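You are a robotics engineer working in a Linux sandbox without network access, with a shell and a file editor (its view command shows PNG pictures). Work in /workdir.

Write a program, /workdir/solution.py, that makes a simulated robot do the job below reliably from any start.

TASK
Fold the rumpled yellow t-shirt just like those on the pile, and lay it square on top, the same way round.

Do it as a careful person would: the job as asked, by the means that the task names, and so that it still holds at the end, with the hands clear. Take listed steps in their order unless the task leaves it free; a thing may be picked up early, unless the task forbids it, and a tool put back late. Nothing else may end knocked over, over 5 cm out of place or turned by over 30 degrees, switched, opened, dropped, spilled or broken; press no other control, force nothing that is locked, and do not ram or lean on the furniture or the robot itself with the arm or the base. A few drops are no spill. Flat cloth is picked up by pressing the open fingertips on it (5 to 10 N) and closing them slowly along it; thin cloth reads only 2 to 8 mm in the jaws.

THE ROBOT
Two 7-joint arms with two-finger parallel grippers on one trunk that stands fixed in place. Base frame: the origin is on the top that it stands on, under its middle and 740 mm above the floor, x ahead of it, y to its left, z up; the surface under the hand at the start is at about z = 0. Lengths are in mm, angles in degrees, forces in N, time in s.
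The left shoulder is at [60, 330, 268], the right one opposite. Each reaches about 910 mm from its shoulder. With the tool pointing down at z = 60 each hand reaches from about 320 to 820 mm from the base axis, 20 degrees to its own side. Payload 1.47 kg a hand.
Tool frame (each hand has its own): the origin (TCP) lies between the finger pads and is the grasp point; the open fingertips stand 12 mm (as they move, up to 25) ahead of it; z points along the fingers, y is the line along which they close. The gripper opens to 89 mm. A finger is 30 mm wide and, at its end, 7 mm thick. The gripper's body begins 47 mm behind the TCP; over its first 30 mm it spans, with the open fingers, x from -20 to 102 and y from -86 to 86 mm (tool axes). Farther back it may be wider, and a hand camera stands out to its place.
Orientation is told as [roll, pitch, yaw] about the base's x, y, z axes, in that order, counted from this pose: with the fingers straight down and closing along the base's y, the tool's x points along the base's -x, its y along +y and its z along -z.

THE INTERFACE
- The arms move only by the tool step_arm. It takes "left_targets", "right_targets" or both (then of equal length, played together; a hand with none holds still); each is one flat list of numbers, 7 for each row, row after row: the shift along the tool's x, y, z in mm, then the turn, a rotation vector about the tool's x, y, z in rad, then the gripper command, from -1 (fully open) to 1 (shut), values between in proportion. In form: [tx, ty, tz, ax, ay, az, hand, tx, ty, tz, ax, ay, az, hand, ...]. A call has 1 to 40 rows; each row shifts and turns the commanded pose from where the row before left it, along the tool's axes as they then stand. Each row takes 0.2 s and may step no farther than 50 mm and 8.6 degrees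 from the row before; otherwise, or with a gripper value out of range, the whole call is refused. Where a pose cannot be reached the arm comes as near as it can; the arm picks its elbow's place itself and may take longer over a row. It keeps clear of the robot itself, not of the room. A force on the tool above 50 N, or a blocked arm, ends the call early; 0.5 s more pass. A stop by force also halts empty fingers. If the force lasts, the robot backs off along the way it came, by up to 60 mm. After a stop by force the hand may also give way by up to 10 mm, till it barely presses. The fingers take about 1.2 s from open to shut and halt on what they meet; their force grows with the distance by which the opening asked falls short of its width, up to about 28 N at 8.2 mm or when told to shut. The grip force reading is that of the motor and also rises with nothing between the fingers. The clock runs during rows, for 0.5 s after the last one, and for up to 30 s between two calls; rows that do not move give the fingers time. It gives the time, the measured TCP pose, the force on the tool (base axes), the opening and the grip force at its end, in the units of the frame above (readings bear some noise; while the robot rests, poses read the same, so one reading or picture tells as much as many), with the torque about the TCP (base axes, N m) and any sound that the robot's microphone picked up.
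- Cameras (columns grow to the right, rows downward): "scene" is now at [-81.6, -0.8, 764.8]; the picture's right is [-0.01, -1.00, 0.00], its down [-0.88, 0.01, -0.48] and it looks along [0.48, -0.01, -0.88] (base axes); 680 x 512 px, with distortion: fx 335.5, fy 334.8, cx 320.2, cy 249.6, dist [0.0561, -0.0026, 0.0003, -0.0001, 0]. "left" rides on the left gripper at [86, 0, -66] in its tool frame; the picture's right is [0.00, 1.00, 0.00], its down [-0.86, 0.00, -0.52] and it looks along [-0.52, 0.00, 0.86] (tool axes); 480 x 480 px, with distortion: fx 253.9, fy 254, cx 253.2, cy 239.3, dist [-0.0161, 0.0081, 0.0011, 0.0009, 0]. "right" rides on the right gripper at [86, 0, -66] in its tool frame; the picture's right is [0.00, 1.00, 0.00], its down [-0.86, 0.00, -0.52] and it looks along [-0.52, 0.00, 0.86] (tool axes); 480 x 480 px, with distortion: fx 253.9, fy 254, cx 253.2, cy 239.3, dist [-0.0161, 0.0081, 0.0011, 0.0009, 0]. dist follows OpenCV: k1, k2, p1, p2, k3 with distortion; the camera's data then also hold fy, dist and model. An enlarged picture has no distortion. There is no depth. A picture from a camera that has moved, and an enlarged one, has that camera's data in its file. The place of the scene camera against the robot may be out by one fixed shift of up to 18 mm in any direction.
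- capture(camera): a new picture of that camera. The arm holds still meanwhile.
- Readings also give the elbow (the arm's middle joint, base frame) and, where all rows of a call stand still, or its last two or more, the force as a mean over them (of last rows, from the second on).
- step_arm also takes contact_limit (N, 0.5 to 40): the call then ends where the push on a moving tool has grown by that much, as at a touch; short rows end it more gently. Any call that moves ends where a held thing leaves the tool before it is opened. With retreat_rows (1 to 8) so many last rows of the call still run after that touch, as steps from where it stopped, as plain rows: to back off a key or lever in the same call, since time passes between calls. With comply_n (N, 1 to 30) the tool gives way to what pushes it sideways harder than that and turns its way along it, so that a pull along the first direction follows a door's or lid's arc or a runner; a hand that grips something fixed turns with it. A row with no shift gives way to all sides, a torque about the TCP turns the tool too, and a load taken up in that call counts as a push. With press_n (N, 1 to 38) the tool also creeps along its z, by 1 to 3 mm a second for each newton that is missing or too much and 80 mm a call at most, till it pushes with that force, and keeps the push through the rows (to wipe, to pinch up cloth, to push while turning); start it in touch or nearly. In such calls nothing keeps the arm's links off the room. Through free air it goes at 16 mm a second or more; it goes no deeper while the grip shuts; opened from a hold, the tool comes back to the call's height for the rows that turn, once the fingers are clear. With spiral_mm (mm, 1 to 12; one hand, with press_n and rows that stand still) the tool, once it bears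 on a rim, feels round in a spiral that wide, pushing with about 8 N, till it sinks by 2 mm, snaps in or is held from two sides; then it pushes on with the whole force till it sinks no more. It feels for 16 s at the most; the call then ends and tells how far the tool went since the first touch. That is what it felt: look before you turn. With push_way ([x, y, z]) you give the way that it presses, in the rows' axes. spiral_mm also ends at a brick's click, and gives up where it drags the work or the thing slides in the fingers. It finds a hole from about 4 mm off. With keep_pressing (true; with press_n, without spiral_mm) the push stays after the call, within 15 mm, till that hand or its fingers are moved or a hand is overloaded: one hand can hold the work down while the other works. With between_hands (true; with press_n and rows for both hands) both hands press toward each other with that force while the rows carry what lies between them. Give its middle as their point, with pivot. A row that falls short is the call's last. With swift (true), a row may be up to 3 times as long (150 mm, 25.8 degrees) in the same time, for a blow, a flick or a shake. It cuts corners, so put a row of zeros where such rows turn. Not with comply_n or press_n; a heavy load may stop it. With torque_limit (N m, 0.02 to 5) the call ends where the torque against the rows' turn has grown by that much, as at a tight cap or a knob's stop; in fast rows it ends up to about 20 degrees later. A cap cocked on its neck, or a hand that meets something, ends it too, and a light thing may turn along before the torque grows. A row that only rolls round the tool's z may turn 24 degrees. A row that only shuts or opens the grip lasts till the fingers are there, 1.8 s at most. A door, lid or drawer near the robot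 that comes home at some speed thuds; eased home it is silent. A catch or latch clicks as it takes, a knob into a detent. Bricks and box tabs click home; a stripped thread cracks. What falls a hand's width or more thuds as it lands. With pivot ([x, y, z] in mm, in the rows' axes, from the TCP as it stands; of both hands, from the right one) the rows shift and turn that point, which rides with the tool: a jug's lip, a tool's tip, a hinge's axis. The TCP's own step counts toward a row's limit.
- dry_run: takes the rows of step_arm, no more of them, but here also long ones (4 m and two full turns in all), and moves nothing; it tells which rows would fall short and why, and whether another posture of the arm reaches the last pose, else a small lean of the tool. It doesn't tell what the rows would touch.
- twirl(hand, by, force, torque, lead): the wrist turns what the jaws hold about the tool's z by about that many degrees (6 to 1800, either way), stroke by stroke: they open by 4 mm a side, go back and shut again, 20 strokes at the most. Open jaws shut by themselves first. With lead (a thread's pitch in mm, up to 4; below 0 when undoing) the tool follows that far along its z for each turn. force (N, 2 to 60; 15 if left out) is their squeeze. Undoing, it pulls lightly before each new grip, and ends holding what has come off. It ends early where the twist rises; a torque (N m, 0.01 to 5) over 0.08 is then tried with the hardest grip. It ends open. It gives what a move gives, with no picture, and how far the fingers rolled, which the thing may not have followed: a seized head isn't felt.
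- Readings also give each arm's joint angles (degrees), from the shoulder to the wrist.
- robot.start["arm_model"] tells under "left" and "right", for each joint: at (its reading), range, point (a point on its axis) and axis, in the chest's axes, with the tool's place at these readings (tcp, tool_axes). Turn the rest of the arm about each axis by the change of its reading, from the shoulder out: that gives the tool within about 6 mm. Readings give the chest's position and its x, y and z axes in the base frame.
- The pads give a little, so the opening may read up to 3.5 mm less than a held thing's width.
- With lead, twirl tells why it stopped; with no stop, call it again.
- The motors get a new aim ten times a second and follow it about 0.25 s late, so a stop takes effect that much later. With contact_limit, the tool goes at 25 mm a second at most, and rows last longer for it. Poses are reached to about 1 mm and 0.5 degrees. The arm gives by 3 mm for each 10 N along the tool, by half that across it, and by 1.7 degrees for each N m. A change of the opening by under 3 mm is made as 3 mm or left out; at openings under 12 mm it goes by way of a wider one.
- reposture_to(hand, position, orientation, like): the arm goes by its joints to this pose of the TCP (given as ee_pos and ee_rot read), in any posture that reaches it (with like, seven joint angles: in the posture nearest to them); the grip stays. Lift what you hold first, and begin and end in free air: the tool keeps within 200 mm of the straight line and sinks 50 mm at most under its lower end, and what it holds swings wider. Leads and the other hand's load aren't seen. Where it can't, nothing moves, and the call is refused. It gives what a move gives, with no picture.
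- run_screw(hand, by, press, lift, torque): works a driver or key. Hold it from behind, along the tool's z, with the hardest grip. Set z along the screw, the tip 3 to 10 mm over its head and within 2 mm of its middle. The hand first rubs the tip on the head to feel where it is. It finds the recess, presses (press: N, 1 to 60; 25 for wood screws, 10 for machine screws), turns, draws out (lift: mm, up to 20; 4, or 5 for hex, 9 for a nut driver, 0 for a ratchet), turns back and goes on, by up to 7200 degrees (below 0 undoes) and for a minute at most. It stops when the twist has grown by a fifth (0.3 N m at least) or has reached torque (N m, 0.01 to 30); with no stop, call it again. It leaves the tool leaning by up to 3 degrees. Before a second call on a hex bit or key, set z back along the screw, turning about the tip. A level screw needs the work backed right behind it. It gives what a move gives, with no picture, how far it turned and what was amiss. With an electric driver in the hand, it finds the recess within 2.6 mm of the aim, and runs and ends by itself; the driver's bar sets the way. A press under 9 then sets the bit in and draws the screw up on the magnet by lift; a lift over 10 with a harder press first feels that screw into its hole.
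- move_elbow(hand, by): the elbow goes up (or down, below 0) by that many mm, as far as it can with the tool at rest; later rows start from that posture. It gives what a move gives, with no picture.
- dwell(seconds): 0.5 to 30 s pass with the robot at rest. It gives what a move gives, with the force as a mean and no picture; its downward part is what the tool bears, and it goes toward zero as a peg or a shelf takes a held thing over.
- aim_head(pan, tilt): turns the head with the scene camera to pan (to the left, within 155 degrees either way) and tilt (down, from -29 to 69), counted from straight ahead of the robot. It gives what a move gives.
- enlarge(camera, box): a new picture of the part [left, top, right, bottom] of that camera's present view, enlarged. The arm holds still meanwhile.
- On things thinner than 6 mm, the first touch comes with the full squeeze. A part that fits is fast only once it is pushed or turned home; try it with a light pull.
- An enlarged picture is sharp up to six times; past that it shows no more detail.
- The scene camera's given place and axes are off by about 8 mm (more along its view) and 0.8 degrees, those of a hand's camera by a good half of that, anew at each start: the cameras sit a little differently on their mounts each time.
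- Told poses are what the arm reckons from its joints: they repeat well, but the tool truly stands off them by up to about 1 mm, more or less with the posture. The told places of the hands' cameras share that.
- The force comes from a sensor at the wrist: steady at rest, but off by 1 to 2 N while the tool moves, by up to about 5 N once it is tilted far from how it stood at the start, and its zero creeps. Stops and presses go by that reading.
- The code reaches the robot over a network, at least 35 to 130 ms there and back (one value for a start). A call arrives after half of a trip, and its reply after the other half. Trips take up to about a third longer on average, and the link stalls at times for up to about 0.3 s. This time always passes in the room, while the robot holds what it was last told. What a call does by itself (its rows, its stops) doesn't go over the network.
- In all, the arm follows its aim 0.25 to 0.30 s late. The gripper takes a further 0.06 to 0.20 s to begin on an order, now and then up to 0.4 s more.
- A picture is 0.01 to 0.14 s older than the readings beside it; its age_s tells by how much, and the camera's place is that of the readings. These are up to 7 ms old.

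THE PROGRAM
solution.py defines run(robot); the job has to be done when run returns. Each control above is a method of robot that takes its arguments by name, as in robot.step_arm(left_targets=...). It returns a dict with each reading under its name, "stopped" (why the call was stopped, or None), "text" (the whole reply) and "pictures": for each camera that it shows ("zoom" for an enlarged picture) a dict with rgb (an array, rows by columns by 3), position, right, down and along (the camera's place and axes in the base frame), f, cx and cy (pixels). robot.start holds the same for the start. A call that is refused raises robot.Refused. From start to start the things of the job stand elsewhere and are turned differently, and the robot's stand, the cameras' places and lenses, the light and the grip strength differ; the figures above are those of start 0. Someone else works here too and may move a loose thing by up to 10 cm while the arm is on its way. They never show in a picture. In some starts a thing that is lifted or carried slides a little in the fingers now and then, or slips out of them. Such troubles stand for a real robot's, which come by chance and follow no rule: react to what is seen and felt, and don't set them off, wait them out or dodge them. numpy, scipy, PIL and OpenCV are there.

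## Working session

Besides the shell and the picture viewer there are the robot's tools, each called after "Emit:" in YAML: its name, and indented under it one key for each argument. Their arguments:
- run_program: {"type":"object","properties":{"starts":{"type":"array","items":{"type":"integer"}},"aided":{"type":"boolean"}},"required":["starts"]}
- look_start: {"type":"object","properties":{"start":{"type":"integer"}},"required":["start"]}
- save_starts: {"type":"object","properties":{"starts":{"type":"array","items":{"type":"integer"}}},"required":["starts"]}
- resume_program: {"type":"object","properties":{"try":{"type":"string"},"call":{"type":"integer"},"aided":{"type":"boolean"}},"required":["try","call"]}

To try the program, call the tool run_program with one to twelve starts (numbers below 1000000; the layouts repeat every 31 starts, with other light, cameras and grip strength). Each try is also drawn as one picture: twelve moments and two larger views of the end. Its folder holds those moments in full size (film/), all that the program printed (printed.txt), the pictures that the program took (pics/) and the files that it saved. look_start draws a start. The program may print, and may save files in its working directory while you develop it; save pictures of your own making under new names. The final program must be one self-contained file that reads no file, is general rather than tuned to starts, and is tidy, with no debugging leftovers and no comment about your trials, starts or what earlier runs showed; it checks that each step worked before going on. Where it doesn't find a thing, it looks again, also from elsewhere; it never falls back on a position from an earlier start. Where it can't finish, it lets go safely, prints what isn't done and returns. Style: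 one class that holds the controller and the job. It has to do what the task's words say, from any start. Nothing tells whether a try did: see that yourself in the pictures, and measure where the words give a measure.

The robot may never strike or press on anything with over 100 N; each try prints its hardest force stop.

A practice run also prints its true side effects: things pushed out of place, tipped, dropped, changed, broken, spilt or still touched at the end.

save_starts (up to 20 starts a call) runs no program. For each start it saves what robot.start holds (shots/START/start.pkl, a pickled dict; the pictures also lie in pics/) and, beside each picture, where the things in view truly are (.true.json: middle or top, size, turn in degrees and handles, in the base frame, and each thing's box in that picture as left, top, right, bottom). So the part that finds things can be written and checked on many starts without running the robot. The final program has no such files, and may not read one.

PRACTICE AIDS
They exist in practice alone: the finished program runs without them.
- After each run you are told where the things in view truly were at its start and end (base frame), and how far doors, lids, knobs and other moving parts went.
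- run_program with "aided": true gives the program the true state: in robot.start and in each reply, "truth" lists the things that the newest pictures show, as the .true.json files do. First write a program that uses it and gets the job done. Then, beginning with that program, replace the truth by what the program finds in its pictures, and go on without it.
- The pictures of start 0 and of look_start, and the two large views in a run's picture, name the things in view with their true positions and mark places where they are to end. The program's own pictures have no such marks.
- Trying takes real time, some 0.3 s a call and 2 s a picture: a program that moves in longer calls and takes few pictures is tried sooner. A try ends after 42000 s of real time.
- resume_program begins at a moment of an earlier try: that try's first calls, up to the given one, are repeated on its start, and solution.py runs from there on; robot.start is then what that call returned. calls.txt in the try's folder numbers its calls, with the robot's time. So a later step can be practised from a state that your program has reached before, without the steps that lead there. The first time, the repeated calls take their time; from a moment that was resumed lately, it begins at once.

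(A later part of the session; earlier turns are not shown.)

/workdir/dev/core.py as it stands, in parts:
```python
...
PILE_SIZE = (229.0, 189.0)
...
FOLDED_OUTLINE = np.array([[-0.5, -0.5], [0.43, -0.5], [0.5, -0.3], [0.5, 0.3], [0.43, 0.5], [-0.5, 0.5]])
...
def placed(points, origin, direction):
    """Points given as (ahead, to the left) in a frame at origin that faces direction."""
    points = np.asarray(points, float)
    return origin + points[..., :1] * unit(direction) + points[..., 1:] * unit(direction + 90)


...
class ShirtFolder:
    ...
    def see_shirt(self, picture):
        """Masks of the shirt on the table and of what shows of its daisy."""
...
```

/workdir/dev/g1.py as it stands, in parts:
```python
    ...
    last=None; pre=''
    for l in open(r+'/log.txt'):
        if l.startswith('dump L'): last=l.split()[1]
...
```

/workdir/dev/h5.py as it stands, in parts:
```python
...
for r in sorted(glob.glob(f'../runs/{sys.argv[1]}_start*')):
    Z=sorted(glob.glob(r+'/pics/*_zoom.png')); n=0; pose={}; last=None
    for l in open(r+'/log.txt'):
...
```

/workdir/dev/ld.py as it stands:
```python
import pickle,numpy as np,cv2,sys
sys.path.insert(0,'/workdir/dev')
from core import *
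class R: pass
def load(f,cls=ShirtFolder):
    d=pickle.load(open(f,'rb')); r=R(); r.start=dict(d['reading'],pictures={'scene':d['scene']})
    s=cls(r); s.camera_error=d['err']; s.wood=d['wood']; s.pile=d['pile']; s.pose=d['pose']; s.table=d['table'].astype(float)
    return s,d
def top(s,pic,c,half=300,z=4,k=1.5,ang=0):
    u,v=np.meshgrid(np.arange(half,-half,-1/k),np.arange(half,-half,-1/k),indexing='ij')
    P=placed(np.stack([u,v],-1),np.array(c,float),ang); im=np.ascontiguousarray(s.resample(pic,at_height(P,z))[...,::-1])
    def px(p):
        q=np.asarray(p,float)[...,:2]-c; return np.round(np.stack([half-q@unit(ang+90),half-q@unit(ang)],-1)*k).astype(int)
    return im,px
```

View /tmp/a.png

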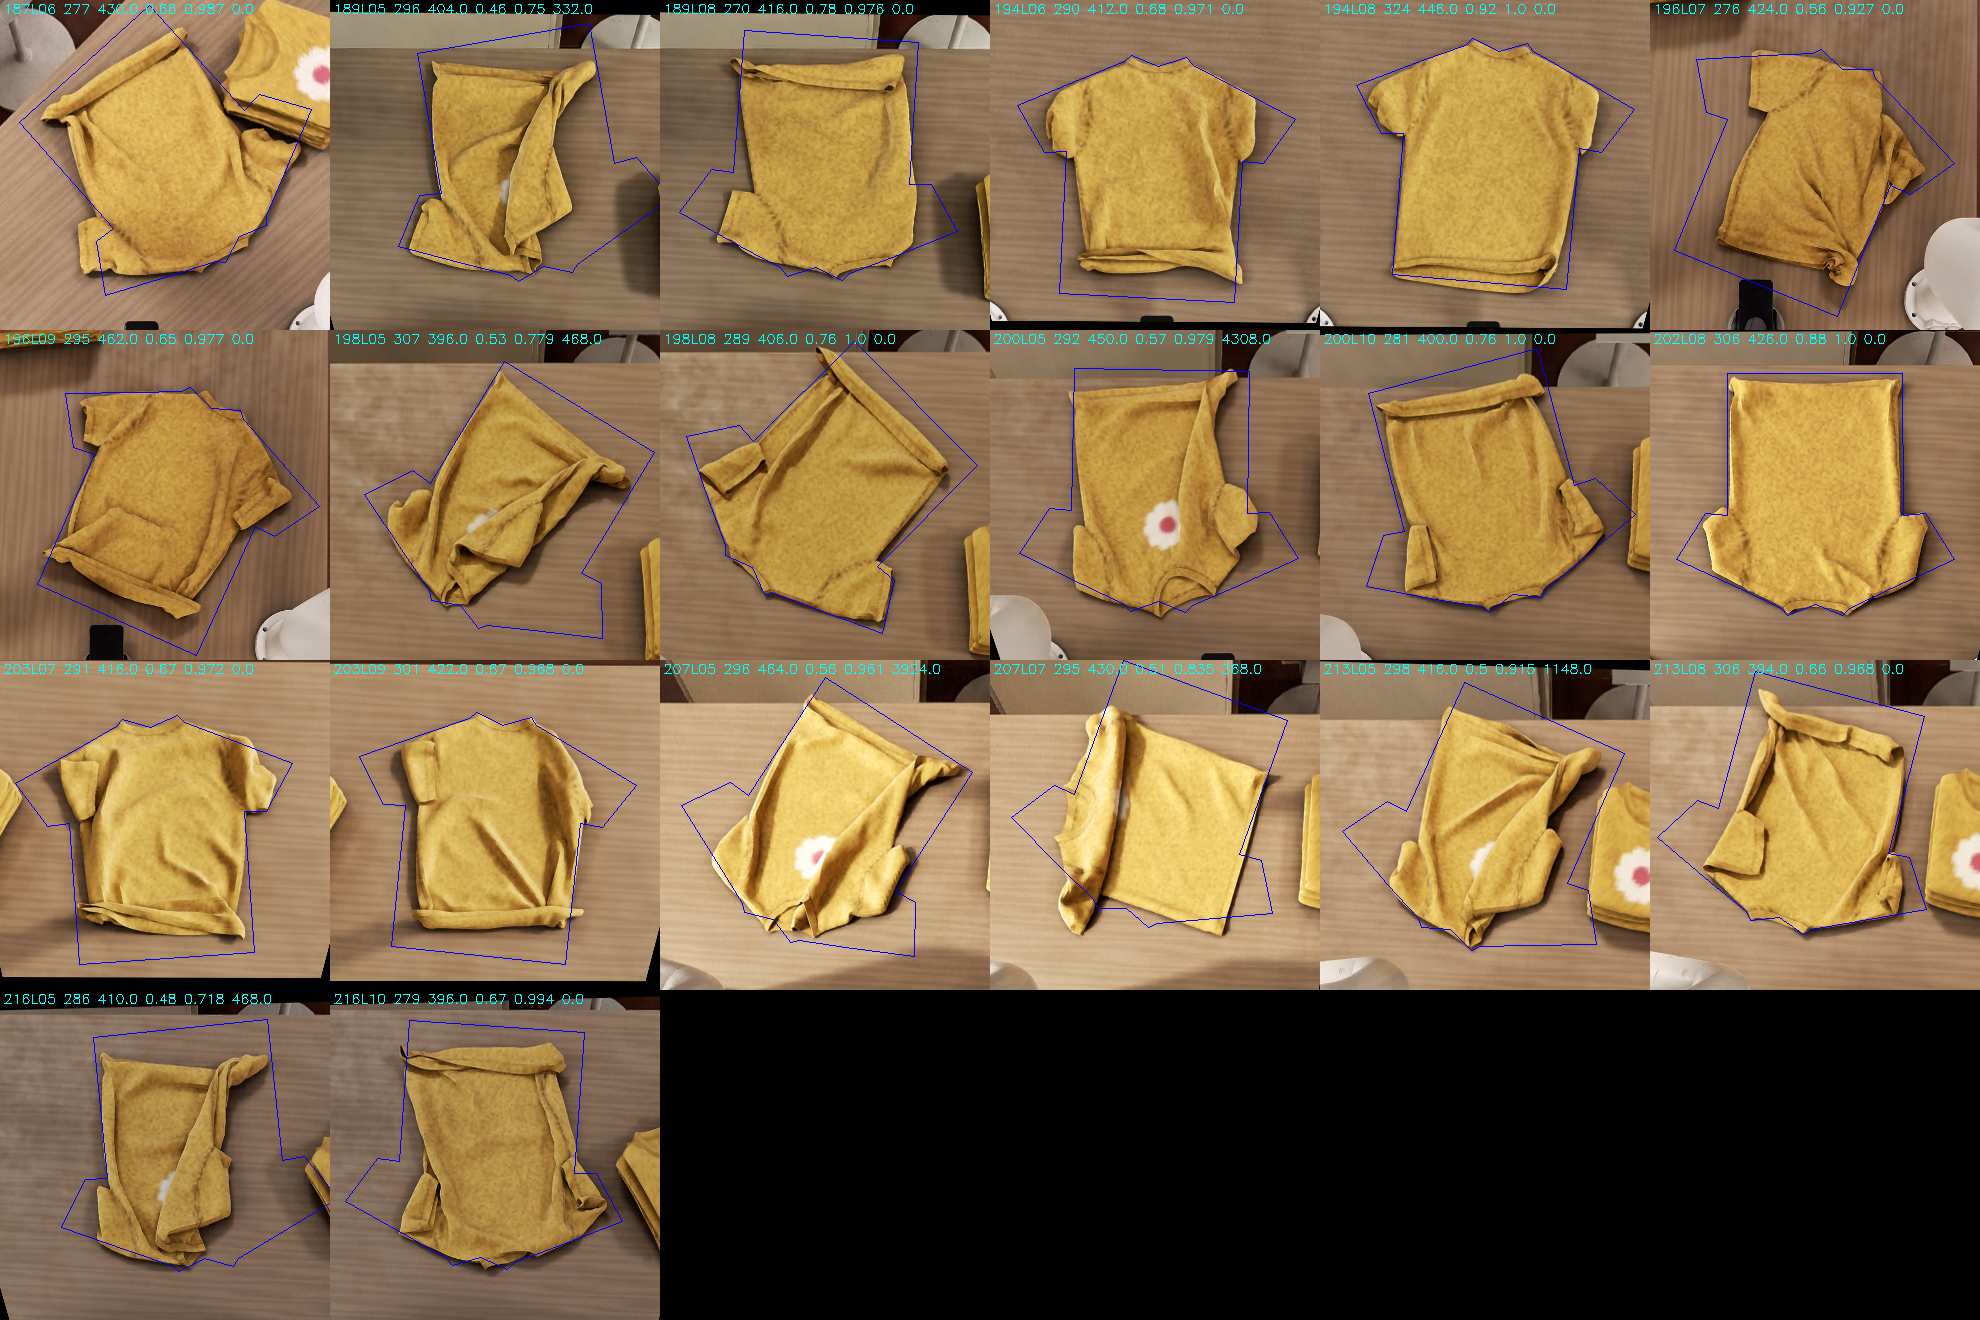

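```bash
cd /workdir/dev; cat pics.py mont.py; cat > g2.py <<'E'
"""g2.py RUN start[,start] from to cols width: zoom pictures of tries with labels"""
import sys,glob,cv2,numpy as np
run,starts,a,b,cols,w=sys.argv[1],sys.argv[2].split(','),*map(int,sys.argv[3:7]); ims=[]
for st in starts:
    r=f'../runs/{run}_start{st}'; Z=sorted(glob.glob(r+'/pics/*_zoom.png')); lab=[]
    for l in open(r+'/log.txt'):
        if l.startswith('zoom'): lab.append('')
        elif lab and l.startswith(('dump','hanging','flat')): lab[-1]+=' '+' '.join(l.split()[1:3])[:14]
    for i in range(len(Z))[a:b]:
        im=cv2.imread(Z[i]); k=w/max(im.shape[:2]); im=cv2.resize(im,None,fx=k,fy=k,interpolation=cv2.INTER_AREA); o=np.zeros((w,w,3),np.uint8); o[:im.shape[0],:im.shape[1]]=im[:w,:w]
        cv2.putText(o,f"{st} #{i} c{Z[i].split('/')[-1][:3]}{lab[i] if i<len(lab) else ''}",(3,14),0,.5,(255,255,0),1); ims.append(o)
    while len(ims)%cols: ims.append(ims[0]*0)
cv2.imwrite('/tmp/a.png',np.vstack([np.hstack(ims[i:i+cols]) for i in range(0,len(ims),cols)]))
E
python3 g2.py 017 203 4 22 5 400
```

```text
import sys,glob
sys.path.insert(0,'/workdir/dev')
from mont import mont
# usage: pics.py RUN starts(comma) slice cols width
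run,st,sl,cols,w=sys.argv[1:6]
F=[]
for s in st.split(','):
    f=sorted(glob.glob(f'/workdir/runs/{run}_start{s}/pics/*zoom.png'))
    F+=eval('f['+sl+']') if ':' in sl else [f[i] for i in eval('['+sl+']') if -len(f)<=i<len(f)]
mont(F,int(cols),int(w))
import sys,glob,cv2,numpy as np,os
def mont(files,cols,w,out='/tmp/a.png'):
    ims=[]
    for f in files:
        im=cv2.imread(f) if isinstance(f,str) else f
        h=int(w*0.755); s=min(w/im.shape[1],h/im.shape[0])
        r=cv2.resize(im,None,fx=s,fy=s,interpolation=cv2.INTER_AREA)
        c=np.zeros((h,w,3),'uint8');c[:r.shape[0],:r.shape[1]]=r[:h,:w]
        if isinstance(f,str):
            p=f.split('/');cv2.putText(c,[x for x in p if 'start' in x][0][4:]+' '+p[-1][:-4],(3,14),0,0.5,(255,255,0),1)
        ims.append(c)
    while len(ims)%cols: ims.append(ims[0]*0)
    cv2.imwrite(out,np.vstack([np.hstack(ims[i:i+cols]) for i in range(0,len(ims),cols)]))
if __name__=='__main__':
    mont(sys.argv[3:],int(sys.argv[1]),int(sys.argv[2]))
```

View /tmp/a.png

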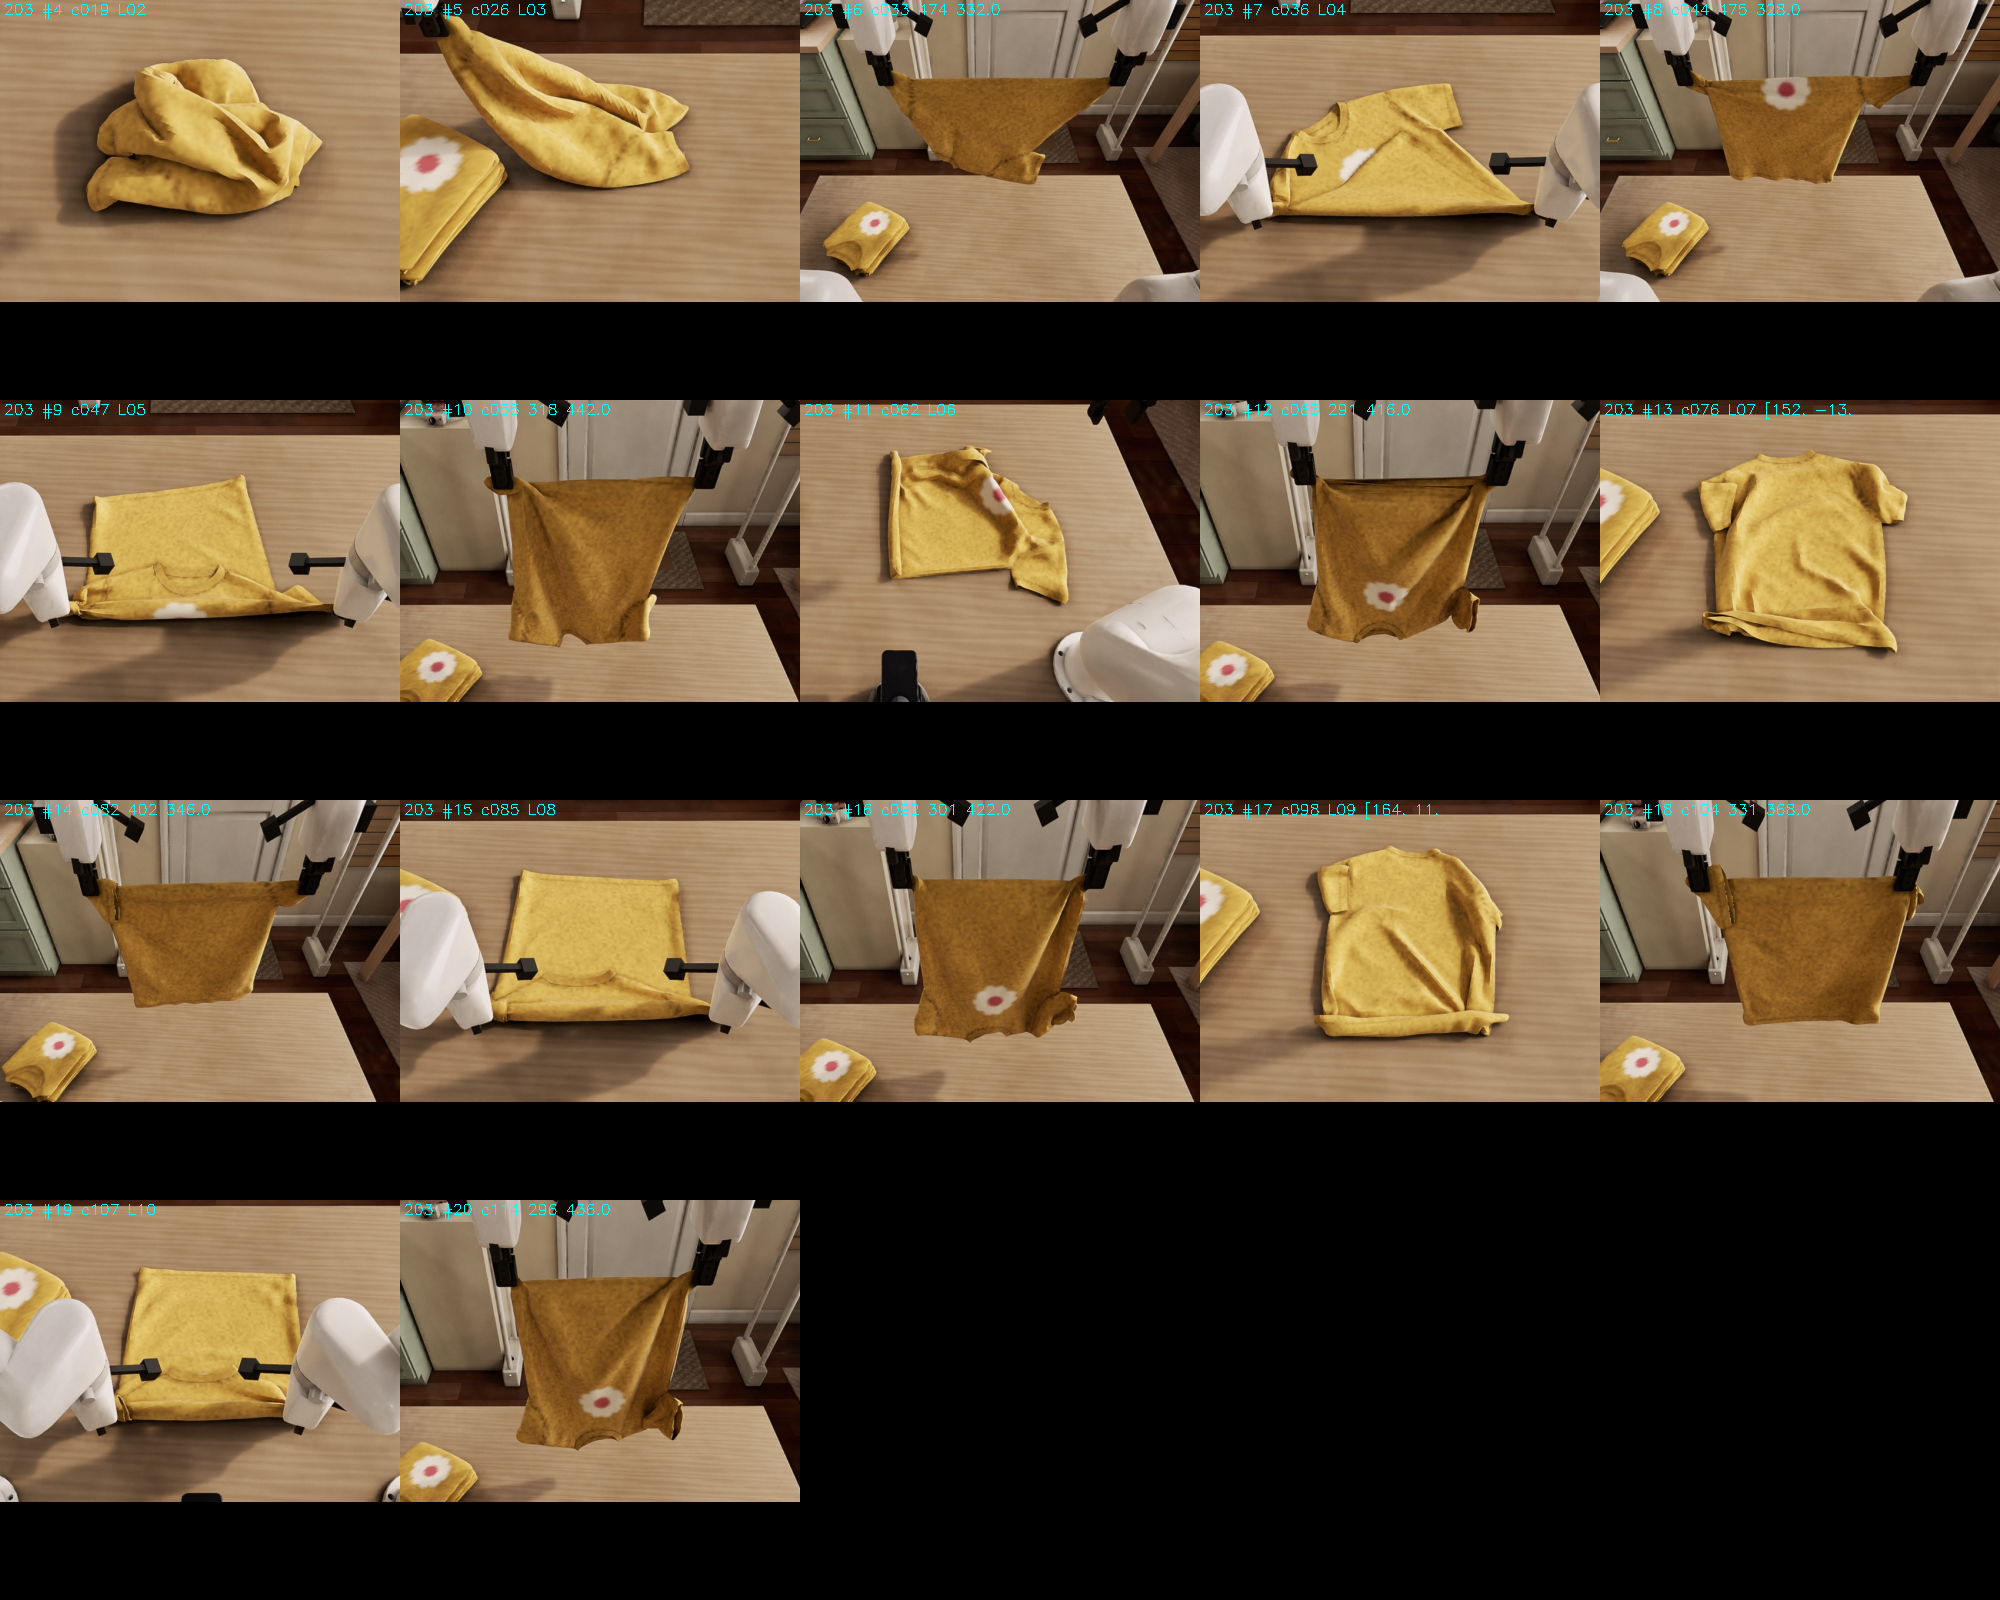

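```bash
cd /workdir/dev; cat > g3.py <<'E'
"""g3.py cols k run_start:Lnn ... top views"""
import sys,numpy as np,cv2
exec(open('core.py').read()+open('job.py').read())
import ld
cols,k=int(sys.argv[1]),float(sys.argv[2]); ims=[]
for a in sys.argv[3:]:
    r,ns=a.split(':'); run,st=r.split('_'); c=None
    for n in ns.split(','):
        s,d=ld.load(f'../runs/{run}_start{st}/{n}.pkl',ShirtFolder)
        if n[0]=='P':
            im,px=ld.top(s,d['pic'],s.pile[:2],200,z=75,k=k*1.4,ang=s.pile[2]); cv2.polylines(im,[px(placed(FOLDED_OUTLINE*PILE_SIZE,s.pile[:2],s.pile[2]))],True,(255,0,0),1)
        else:
            if c is None: c=s.grid[s.see_shirt(d['pic'])[0]].mean(0)
            im,px=ld.top(s,d['pic'],c,280,k=k)
        im=cv2.resize(im,(int(560*k),)*2); cv2.putText(im,st+n,(3,13),0,.5,(255,255,0),1); ims.append(im)
while len(ims)%cols: ims.append(ims[0]*0)
cv2.imwrite('/tmp/a.png',np.vstack([np.hstack(ims[i:i+cols]) for i in range(0,len(ims),cols)]))
E
python3 g3.py 4 .85 017_202:L08,L09,L10,L11 017_194:L08,L09; sed -n '/^flat/,$p' ../runs/017_start202/log.txt | cut -c1-210 | head -90
```

```text
flat [632.  -4. 180.] 0.88 1.0 0.0
flap 1 31 134 62
flap 1 327 169 132
side 1 32 {'left': [302.0, -25.0, 33.0, -90.0, 0.0, -50.0, 0.0], 'right': [604.0, -58.0, 33.0, -45.0, 0.0, -50.0, 0.0]}
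t=156.3 {'swift': True} rows=10 
     l [306, -175, 30, -90, 0, 0, 50] at [305.2, -174.9, 30.4] miss 0.8 F [0.0, 0.0, 0.6] w 50.3 0.1 q [64, 33, 0, 106, 0, 41, -25]
     r [602, -139, 31, -45, 0, 0, 50] at [602.9, -139.9, 29.7] miss 1.5 F [-0.3, 0.1, 0.2] w 50.3 0.0 q [35, 37, -17, 102, 15, 44, 55]
t=160.9 {'press_n': 7} rows=9 
     l [306, -175, 30, -90, 0, 0, 0] at [309.4, -176.2, 29.3] miss 3.7 F [2.8, 1.0, 8.1] w 6.5 21.8 q [64, 33, 0, 106, 0, 41, -25]
     r [602, -139, 30, -45, 0, 0, 0] at [603.2, -139.4, 26.5] miss 4.0 F [-2.1, -0.1, 6.8] w 3.7 28.0 q [34, 37, -17, 102, 15, 43, 54]
t=163.6  rows=10 
     l [302, -25, 33, -90, 0, -50, 0] at [302.8, -25.9, 33.5] miss 1.5 F [3.7, -3.7, 9.2] w 6.5 20.8 q [15, 14, 30, 147, 120, 33, -163]
     r [604, -58, 33, -45, 0, -50, 0] at [602.7, -59.1, 30.5] miss 3.0 F [-3.8, 1.3, 5.9] w 3.7 27.9 q [50, 80, -30, 34, -10, 100, 81]
t=164.8  rows=3 
     l [302, -25, 48, -90, 0, -50, 40] at [299.3, -22.9, 42.8] miss 6.5 F [-0.1, -0.8, -0.3] w 40.5 0.0 q [14, 12, 30, 149, 117, 33, -159]
     r [604, -58, 48, -45, 0, -50, 40] at [603.7, -59.3, 43.3] miss 5.2 F [0.5, 1.9, -0.1] w 39.4 0.1 q [51, 77, -30, 37, -11, 99, 81]
t=166.0  rows=3 
     l [300, 12, 72, -90, 0, -50, 40] at [298.8, 12.1, 71.5] miss 1.0 F [0.3, -0.7, -0.4] w 40.5 0.0 q [11, 0, 29, 156, 108, 38, -149]
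     r [603, -25, 72, -45, 0, -50, 40] at [603.2, -24.8, 72.5] miss 0.4 F [0.4, 1.4, -0.6] w 39.4 0.1 q [54, 74, -30, 39, -11, 97, 83]
t=169.0 {'swift': True} rows=8 
     l [370, 340, 330, 0, 0, 0, 50] at [369.0, 340.2, 331.0] miss 1.4 F [-0.2, -0.5, 0.0] w 49.0 0.1 q [-35, -37, 23, 130, 14, 85, -17]
     r [370, -340, 330, 0, 0, 0, 50] at [369.0, -339.1, 330.1] miss 1.3 F [-0.2, 0.1, -0.1] w 50.3 0.1 q [54, -46, -37, 129, -26, 91, 26]
zoom
dump L09
edge 1 [78, 76, 78, 78, 77, 81, 83, 85, 85, 85, 81, 79, 77, 77, 75, 80, 79] [80. 80.]
flap -1 26 -127 29
flap -1 326 -171 125
side -1 31 {'left': [609.0, 74.0, 33.0, 45.0, -0.0, 50.0, 0.0], 'right': [303.0, 21.0, 33.0, 90.0, -0.0, 50.0, 0.0]}
t=174.6 {'swift': True} rows=10 
     l [606, 122, 30, 45, 0, 0, 50] at [605.7, 122.5, 30.5] miss 0.6 F [0.1, 0.1, 0.0] w 49.0 0.1 q [-12, 45, 39, 98, -36, 50, 88]
     r [305, 165, 30, 90, 0, 0, 50] at [303.5, 164.6, 30.6] miss 1.8 F [0.0, -0.2, 0.3] w 50.3 0.2 q [39, 35, 27, 108, -22, 42, -12]
t=179.0 {'press_n': 7} rows=9 
     l [606, 122, 30, 45, 0, 0, 0] at [606.3, 121.4, 27.0] miss 3.4 F [-1.3, -0.2, 6.8] w 4.1 27.8 q [-12, 45, 39, 98, -35, 50, 88]
     r [305, 165, 30, 90, 0, 0, 0] at [306.8, 166.2, 28.6] miss 2.6 F [3.2, 0.3, 6.8] w 7.1 16.3 q [40, 35, 26, 108, -22, 42, -12]
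t=181.6  rows=10 
     l [609, 74, 33, 45, 0, 50, 0] at [608.0, 74.7, 30.0] miss 3.1 F [-2.7, 0.6, 2.5] w 4.1 28.0 q [35, 78, 15, 34, -51, 107, 91]
     r [303, 21, 33, 90, 0, 50, 0] at [301.8, 21.6, 33.7] miss 1.5 F [3.3, 3.0, 10.0] w 7.1 17.1 q [-32, 54, 61, 160, -9, -26, -72]
t=182.8  rows=3 
     l [608, 75, 46, 45, -1, 50, 40] at [608.6, 75.8, 43.8] miss 2.1 F [0.0, 1.1, -0.3] w 40.1 0.1 q [35, 75, 16, 37, -51, 106, 91]
     r [303, 21, 48, 90, 0, 50, 40] at [299.4, 20.0, 42.7] miss 6.6 F [-0.4, -0.4, -0.9] w 40.1 0.1 q [-34, 52, 64, 161, -9, -23, -70]
t=184.4  rows=3 
     l [609, 41, 73, 45, 0, 50, 40] at [608.6, 41.1, 72.0] miss 0.5 F [0.1, 1.1, -0.6] w 40.1 0.1 q [38, 73, 15, 35, -51, 106, 93]
     r [300, -14, 72, 90, -1, 50, 40] at [300.0, -15.2, 72.1] miss 0.9 F [-0.4, -0.3, -1.0] w 40.1 0.0 q [-51, 48, 73, 166, -13, -15, -67]
t=187.4 {'swift': True} rows=8 
     l [370, 340, 330, 0, 0, 0, 50] at [369.2, 338.9, 329.4] miss 1.5 F [0.1, -0.1, -0.1] w 50.0 0.1 q [-6, -33, 3, 130, 2, 83, -3]
     r [370, -340, 330, 0, 0, 0, 50] at [370.5, -340.6, 329.6] miss 0.9 F [-0.1, 0.1, -0.1] w 50.0 0.0 q [-142, 39, 152, 129, -17, 86, 17]
zoom
dump L10
edge 1 [72, 74, 76, 78, 77, 81, 83, 85, 85, 85, 82, 81, 79, 77, 75, 80, 78] [77. 81.]
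edge -1 [-113, -109, -103, -97, -92, -86, -86, -82, -80, -78, -88, -88, -86, -72, -74, -77, -77] [-108.  -71.]
strip 183.5 438 [185. 152.]
hem 20
dry every row is in reach
pair 82 {'left': [237.0, 55.0, 43.0, 83.0, 46.0, -19.0, 0.0], 'right': [244.0, -73.0, 44.0, 93.0, 44.0, 13.0, 0.0]}
t=195.4 {'swift': True} rows=10 
     l [585, 77, 38, 93, 1, -22, 50] at [584.9, 76.0, 37.2] miss 1.1 F [0.2, -0.6, 0.0] w 50.0 0.0 q [3, 34, 20, 110, 19, 30, 97]
     r [593, -52, 36, 93, -1, 10, 50] at [591.2, -52.7, 35.0] miss 1.6 F [-0.5, 0.1, 0.5] w 50.0 0.9 q [17, 37, 9, 100, 6, 40, -73]
t=200.0 {'press_n': 7} rows=9 
     l [585, 77, 37, 93, 1, -22, 0] at [587.5, 70.8, 30.8] miss 9.5 F [-0.9, -0.2, 8.5] w 3.7 27.8 q [4, 35, 20, 110, 19, 29, 97]
     r [593, -52, 36, 93, -1, 10, 0] at [594.1, -51.2, 33.0] miss 3.2 F [-0.8, 0.0, 6.9] w 6.8 19.5 q [17, 38, 9, 100, 5, 39, -73]
   TEXT left joints allow a turn about the tool's z of: [320.0, -90.0] | right joints allow a turn about the tool's z of: [280.0, -140.0]
t=204.4  rows=16 
     l [237, 55, 43, 83, 46, -19, 0] at [234.6, 55.7, 40.7] miss 3.4 F [0.5, -0.6, 0.6] w 3.7 27.4 q [62, 33, 34, 164, 70, -67, 109]
     r [244, -73, 44, 93, 44, 13, 0] at [241.7, -73.3, 40.9] miss 3.7 F [-0.3, 0.9, 0.1] w 6.1 17.6 q [42, -6, 28, 167, -103, 34, 75]
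t=205.6  rows=3 
     l [235, 56, 58, 83, 46, -20, 44] at [234.7, 55.0, 58.1] miss 0.8 F [0.1, -0.3, 0.4] w 43.5 0.1 q [61, 26, 37, 164, 74, -62, 105]
     r [242, -73, 57, 93, 45, 13, 44] at [241.9, -73.5, 56.5] miss 0.5 F [-0.5, 0.4, -0.5] w 43.9 0.0 q [42, -12, 27, 168, -98, 30, 69]
t=206.8  rows=3 
     l [204, 67, 89, 83, 46, -20, 44] at [204.4, 66.1, 89.4] miss 0.8 F [-0.2, -0.7, 0.6] w 43.5 0.1 q [61, 15, 47, 161, 97, -54, 88]
     r [211, -81, 89, 93, 45, 13, 44] at [211.8, -81.8, 89.2] miss 1.2 F [-0.5, 0.4, -0.3] w 43.9 0.0 q [53, -28, 25, 174, -63, 30, 40]
t=209.9 {'swift': True} rows=8 
     l [370, 340, 330, 0, 0, 0, 50] at [370.8, 339.3, 329.6] miss 1.1 F [0.2, -0.1, -0.2] w 50.7 0.0 q [107, -46, -64, 108, 140, -95, -132]
     r [370, -340, 330, 0, 0, 0, 50] at [372.5, -340.0, 327.7] miss 3.4 F [-0.3, 0.1, -0.1] w 50.0 0.1 q [38, -38, -28, 129, -17, 86, 16]
zoom
dump L11
bundle 209 423 -118 97
pile [ 297.5 -443.6  355.7] 0.85 daisy [ 254. -438.]
zoom
dump P12
pile [ 295.  -444.7  355.3] 0.82 daisy [ 254. -438.]
place [316.   0.   0.] 0 [ 60.  96.  46.  60.  60. 138. 138.]
dry every row is in reach
pair 64 {'left': [363.0, -374.0, 96.0, -95.0, -46.0, -6.0, 0.0], 'right': [356.0, -521.0, 95.0, -95.0, -43.0, 26.0, 0.0]}
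t=220.8 {'swift': True} rows=9 
     l [222, 54, 44, -87, 11, -9, 50] at [223.6, 53.6, 43.6] miss 1.6 F [-0.1, -0.3, 0.1] w 50.7 0.2 q [30, -10, 35, 170, 2, 5, -24]
     r [231, -83, 45, -82, 9, 23, 50] at [231.3, -82.2, 46.2] miss 1.7 F [-0.5, -0.3, -0.1] w 50.0 0.1 q [54, -9, 15, 165, 111, 3, 41]
TIMEOUT
```

View /tmp/a.png

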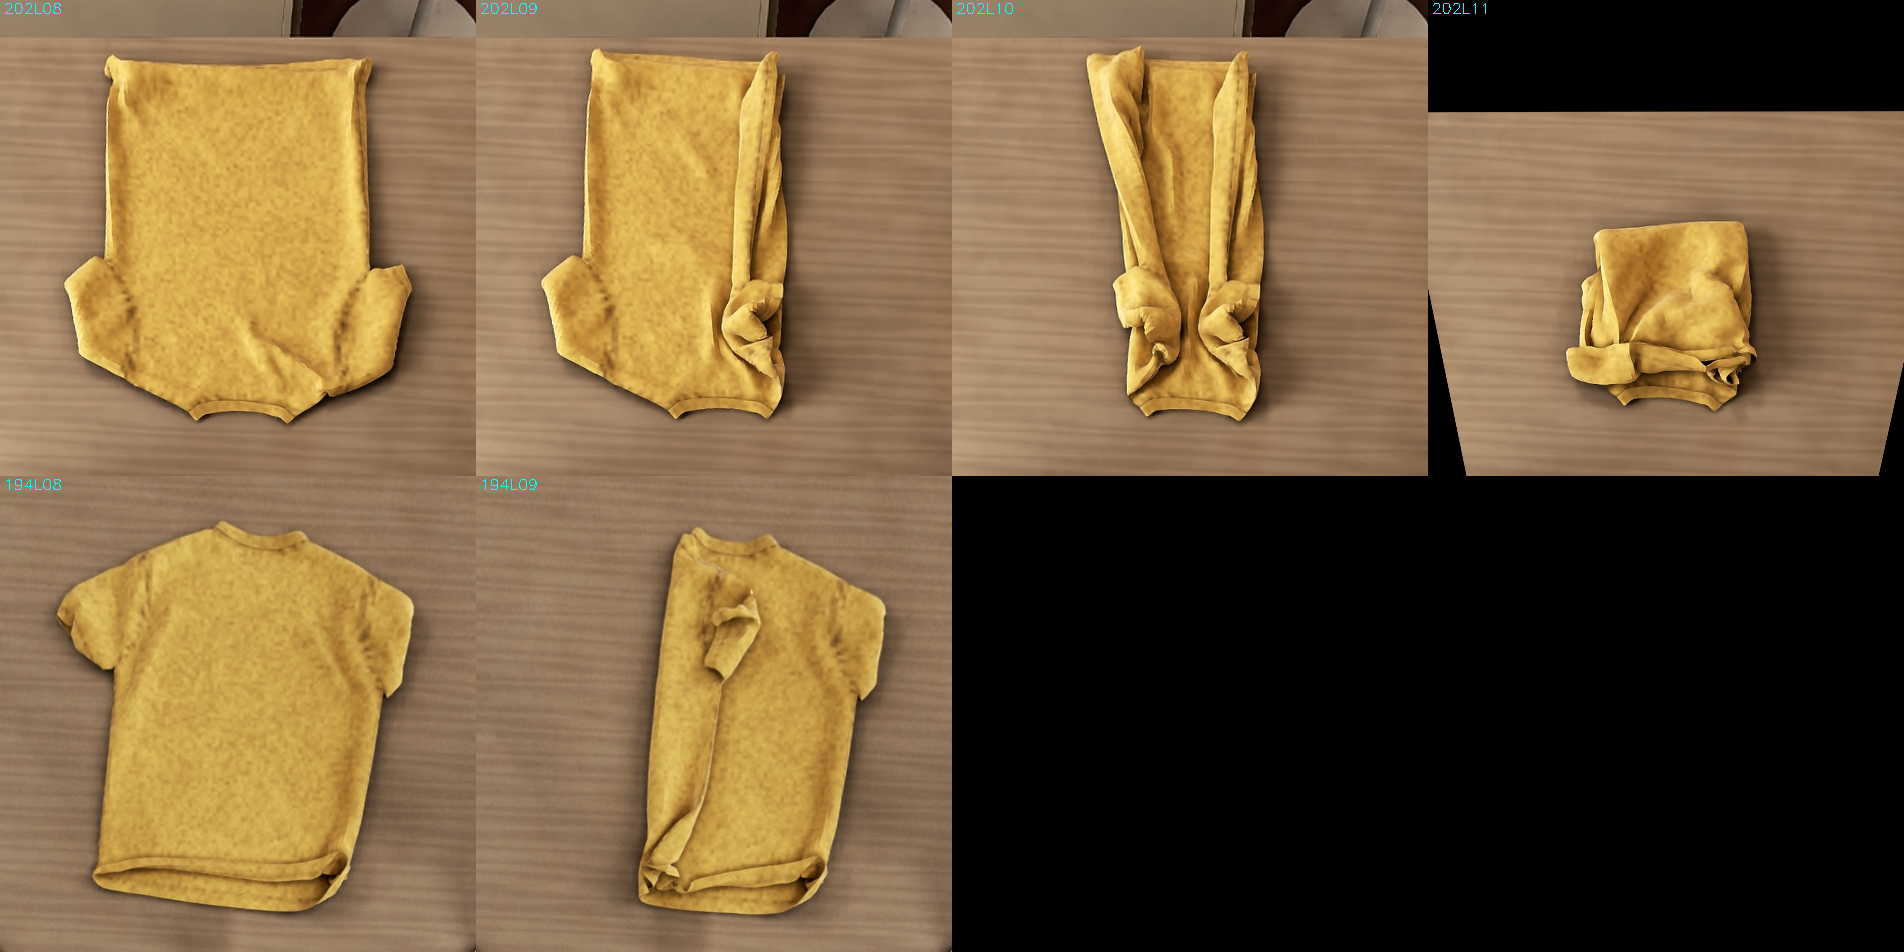

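```bash
cd /workdir/dev; sed -n '/- folding/,/def check_stack/p' job_v3.py; cd ../runs;  for r in 016_start*; do echo "=== $r"; awk '/^t=/{t=$1} /^dump|^flat|^laid|^strip|^Starting|^tuck|^CHECK/{print t, $0}' $r/log.txt | cut -c1-90 | tr '\n' '|' | sed 's/|t=[0-9.]* dump /|/g' ; echo; done | cut -c1-900
```

```text
    # --------------------------------------------------------------- folding

    def tuck_side(self, shirt, side, crease, overshoot):
        """Lift one side by the ends of its crease, swing it under and lay the crease back. Returns the mask."""
        inward = -unit(shirt[2] + 90 * side)
        ends = placed(np.c_[CREASE_ENDS, crease], shirt[:2], shirt[2])
        arc = ((30, 30, 0), (157, 157, 0), (70 - overshoot, 58, 0.5), (14 - overshoot, 14, 1))
        choices = []
        for order in (HANDS, HANDS[::-1]):
            options = {}
            for hand, point, stretch in zip(order, ends, (-4, 4)):
                taut = point + stretch * unit(shirt[2])
                options[hand] = [(45 - lean, [self.grip_pose(hand, point, heading)] + [
                    self.tip_pose(hand, taut + x * inward, z, heading, share * lean * inward) for x, z, share in arc])
                    for heading in self.headings(hand, point, shirt[2]) for lean in (45, 33, 20)]
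            choices += self.ranked(options)[:1]
        cost, paths = min(choices, key=lambda choice: choice[0])
        self.note("tuck", side, round(cost))
        self.pinch({hand: path[0] for hand, path in paths.items()})
        self.carry({hand: path[1:] for hand, path in paths.items()}, [30, 30, 22, 22])
        self.withdraw(24)
        return self.look(placed(SHIRT, shirt[:2], shirt[2]))[0]

    def folded_edge(self, cloth, shirt, side):
        """Where a folded side runs at the two ends of its crease."""
        stations = np.arange(30.0, 391, 20)
        edge = self.edges(cloth, shirt, stations)[side]
        line = np.polyfit(stations, edge, 1)
        self.note("edge", side, edge, np.polyval(line, CREASE_ENDS).round())
        if np.abs(edge - np.polyval(line, stations)).max() > 16 or np.abs(side * edge - 92).max() > 36:
            raise Lost("a side did not go under")
        return np.polyval(line, CREASE_ENDS)

    def tuck_sides(self, shirt):
        """Fold both sides under. Returns the mask of the strip that is left."""
        cloth = self.tuck_side(shirt, 1, [SIDE_CREASE] * 2, 14)
        return self.tuck_side(shirt, -1, self.folded_edge(cloth, shirt, 1) - 2 * SIDE_CREASE, 4)

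    def measure_strip(self, cloth, shirt):
        """The frame of the strip at its cross crease, and its width."""
        left, right = (self.folded_edge(cloth, shirt, side) for side in (1, -1))
        hem, collar = placed(np.c_[CREASE_ENDS, (left + right) / 2], shirt[:2], shirt[2])
        direction = shirt[2] + wrap(bearing(collar - hem) - shirt[2])
        first, last = np.percentile(local(self.grid[cloth], hem, direction)[:, 0], [0.5, 99.95])
        self.note("strip", direction.round(1), round(first), round(last), (left - right).round())
        if np.abs(left - right - 180).max() > 28 or abs(last - first - 440) > 35:
            raise Lost("the folded sides did not leave an even strip")
        return np.r_[placed([last - CROSS_CREASE, 0], hem, direction), direction], (left - right).mean()

    def stack_paths(self, hand, strip, width):
        """The options for a hand to lift the strip by its cross crease and draw it, doubled, onto the pile."""
        side = self.way * SIDE[hand]
        across = side * (width / 2 - CROSS_GRIP)
        top, end = self.pile[3], 29 - CROSS_CREASE / 2
        turn = wrap(self.pile[2] - strip[2])
        above = np.r_[placed([end + 191, 0], self.pile[:2], self.pile[2]), strip[2] + turn]
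        stages = [(strip, 0, 50, 0), (strip, 0, top + 250, 0)]
        stages += [(strip + share * (above - strip), 0, top + 255, 0) for share in (0.33, 0.67, 1)]
        stages += [(above, x, top + z, lean) for x, z, lean in ((0, 225, 0), (-15, 190, 0), (-135, 66, 0.5), (-191, 20, 1))]
        point = placed([0, across], strip[:2], strip[2])
        options = []
        for heading, spread, last in itertools.product(self.headings(hand, point, strip[2] + 90), (18, 27),
                                                       (40, 25, 10, -5, -20, -35)):
            path = [self.grip_pose(hand, point, heading, placed([0, -side * spread], 0, strip[2]))]
            for frame, x, z, lean in stages:
                path.append(self.tip_pose(hand, placed([x, across + 2 * side], frame[:2], frame[2]), z,
                                          heading + frame[2] - strip[2], placed([lean * last, -side * spread], 0, frame[2])))
            options.append((2 * spread - last, path))
        return options

    def reaches(self, paths):
        """Whether a dry run finds the paths free."""
        rows = {hand: np.array([self.goal(hand, z=path[0][2] + 75, start=path[0]), *path]) for hand, path in paths.items()}
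        text = self.robot.dry_run(**{hand + "_targets": self.targets(hand, poses) for hand, poses in rows.items()})["text"]
        self.note("dry", text)
        return "short by" not in text

    def stack(self, strip, width):
        """Fold the strip in half by lifting it at its middle, and lay it on the pile."""
        self.locate_pile()
        choices = self.ranked({hand: self.stack_paths(hand, strip, width) for hand in HANDS})
        cost, paths = next((choice for choice in choices[:20] if self.reaches(choice[1])), choices[0])
        self.note("stack", round(cost), {hand: path[-1].round().tolist() for hand, path in paths.items()})
        self.pinch({hand: path[0] for hand, path in paths.items()})
        self.over_pile = True
        self.carry({hand: path[1:6] for hand, path in paths.items()}, [30, 40, 36, 36, 30])
        self.note("carried")
        self.carry({hand: path[6:] for hand, path in paths.items()}, [20, 24, 26, 20])
        self.withdraw(30)

    def check_stack(self):
=== 016_start125
t=18.7 dump P01|L02|L03|L04|L05|L06|t=101.9 Starting over: the shirt's hem did not come free.|L07|L08|L09|L10|L11|L12|t=220.2 flat [ 192. -223.   52.] 467 0.942 6100.0 [282.   0.]|L13|t=247.1 flat [ 186. -228.   49.] 438 0.914 6584.0 [286.  -1.]|
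=== 016_start126
t=18.4 dump P01|L02|L03|L04|L05|L06|L07|L08|t=157.1 flat [188.  69.   1.] 524 0.995 6020.0 [263. -10.]|t=157.1 tuck 1 22|L09|t=183.1 tuck -1 30|L10|t=205.1 strip 1.1 -23 412 [180. 177.]|P11|P12|t=228.4 laid [[ 21. -42.]] [(10, np.float64(1984.0)), (15, np.float64(828.0)), (20, np.flo|t=228.4 CHECK FAILED the shirt does not lie square on the pile|
=== 016_start127
t=18.9 dump P01|L02|L03|L04|L05|L06|L07|L08|t=158.9 flat [178.   3.  -4.] 667 0.998 6328.0 [265.   3.]|t=158.9 tuck 1 23|L09|t=177.1 tuck -1 37|L10|t=198.1 strip -3.3 -25 414 [174. 173.]|P11|P12|t=223.9 laid [[19. -9.]] [(10, np.float64(444.0)), (15, np.float64(88.0)), (20, np.float64|t=223.9 CHECK OK|
=== 016_start129
t=18.1 dump P01|L02|L03|L04|L05|L06|L07|t=143.3 Starting over: the shirt's hem did not come free.|L08|L09|L10|L11|L12|t=231.7 Starting over: the shirt's hem did not come free.|L13|L14|
=== 016_start132
t=19.3 dump P01|L02|L03|L04|L05|L06|L07|t=135.4 flat [623.   5. 178.] 374 0.974 6124.0 [281.  -6.]|L08|t=172.3 flat [620.  -1. 180.] 513 0.97 6144.0 [281.  -3.]|L09|t=194.9 flat [624.   5. 175.] 636 0.958 6340.0 [276.   0.]|t=204.3 Starting over: the shirt does not lie flat.|L10|L11|L12|
=== 016_start134
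t=18.0 dump P01|L02|L03|L04|L05|L06|L07|t=134.1 flat [ 622. -217.  153.] 777 1.0 6176.0 [273.   0.]|t=134.1 tuck 1 46|L08|t=155.6 tuck -1 21|L09|t=173.1 strip 153.2 -21 427 [178. 173.]|P10|P11|t=203.3 laid [[  8. -31.]] [(10, np.float64(2688.0)), (15, np.float64(1780.0)), (20, np.fl|t=203.3 CHECK FAILED cloth sticks out of the pile|
=== 016_start140
t=17.9 dump P01|L02|L03|L04|L05|L06|t=108.1 Starting over: the shirt's hem did not come free.|L07|L08|L09|L10|L11|L12|t=233.7 flat [169.   3.  -3.] 775 0.99 6048.0 [269.  -1.]|t=233.7 tuck 1 25|L13|t=255.5 tuck -1 73|
=== 016_start141
t=18.0 dump P01|L02|L03|L04|L05|L06|L07|L08|L09|t=202.9 flat [639.  12. 172.] 362 0.97 5404.0 [251.  -1.]|t=212.7 Starting over: the shirt does not lie flat.|L10|L11|L12|
=== 016_start144
t=17.7 dump P01|L02|L03|L04|L05|L06|t=99.5 Starting over: the shirt's hem did not come free.|L07|L08|L09|L10|L11|t=192.3 flat [202.  21.  -4.] 355 0.981 5424.0 [252.   4.]|L12|t=217.7 flat [162.  -3.  -3.] 341 0.908 6396.0 [281.   4.]|L13|t=244.4 flat [170.   9.  -6.] 363 0.949 6416.0 [271.   7.]|t=256.2 Starting over: the shirt does not lie flat.|
=== 016_start146
t=18.7 dump P01|L02|L03|L04|L05|L06|L07|L08|t=151.9 flat [201.  -7.  -8.] 243 0.808 0.0 |L09|t=182.0 flat [204.  -4.  -8.] 138 0.81 0.0 |L10|t=207.6 flat [200.   8.  -8.] 134 0.853 0.0 |L11|t=236.9 flat [203.  -1.  -7.] 173 0.845 0.0 |t=244.4 Starting over: the shirt does not lie flat.|L12|
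=== 016_start150
t=18.1 dump P01|L02|L03|L04|L05|L06|L07|L08|t=151.2 flat [138.  13.  -8.] 103 0.861 4.0 [211.  68.]|L09|t=184.2 flat [178. -15.  -6.] 232 0.822 0.0 |L10|t=213.5 flat [181. -32.  -8.] 114 0.835 0.0 |L11|t=242.1 flat [178. -35.  -7.] 133 0.804 0.0 |t=255.6 Starting over: the shirt does not lie flat.|
=== 016_start151
t=18.3 dump P01|L02|L03|L04|L05|L06|t=111.9 Starting over: the shirt's hem did not come free.|L07|L08|L09|L10|L11|t=205.8 flat [197. 171.  -2.] 645 0.999 6368.0 [264.   2.]|t=205.8 tuck 1 267|L12|t=229.5 tuck -1 22|L13|t=248.8 strip -4.9 -33 407 [170. 184.]|P14|
```

```bash
cd /workdir/dev; python3 g3.py 5 .7 016_126:L08,L09,L10,P11,P12 016_127:L08,L09,L10,P11,P12 016_134:L07,L08,L09,P10,P11 016_151:L11,L12,L13 016_140:L12,L13
```

```text
(no output)
```

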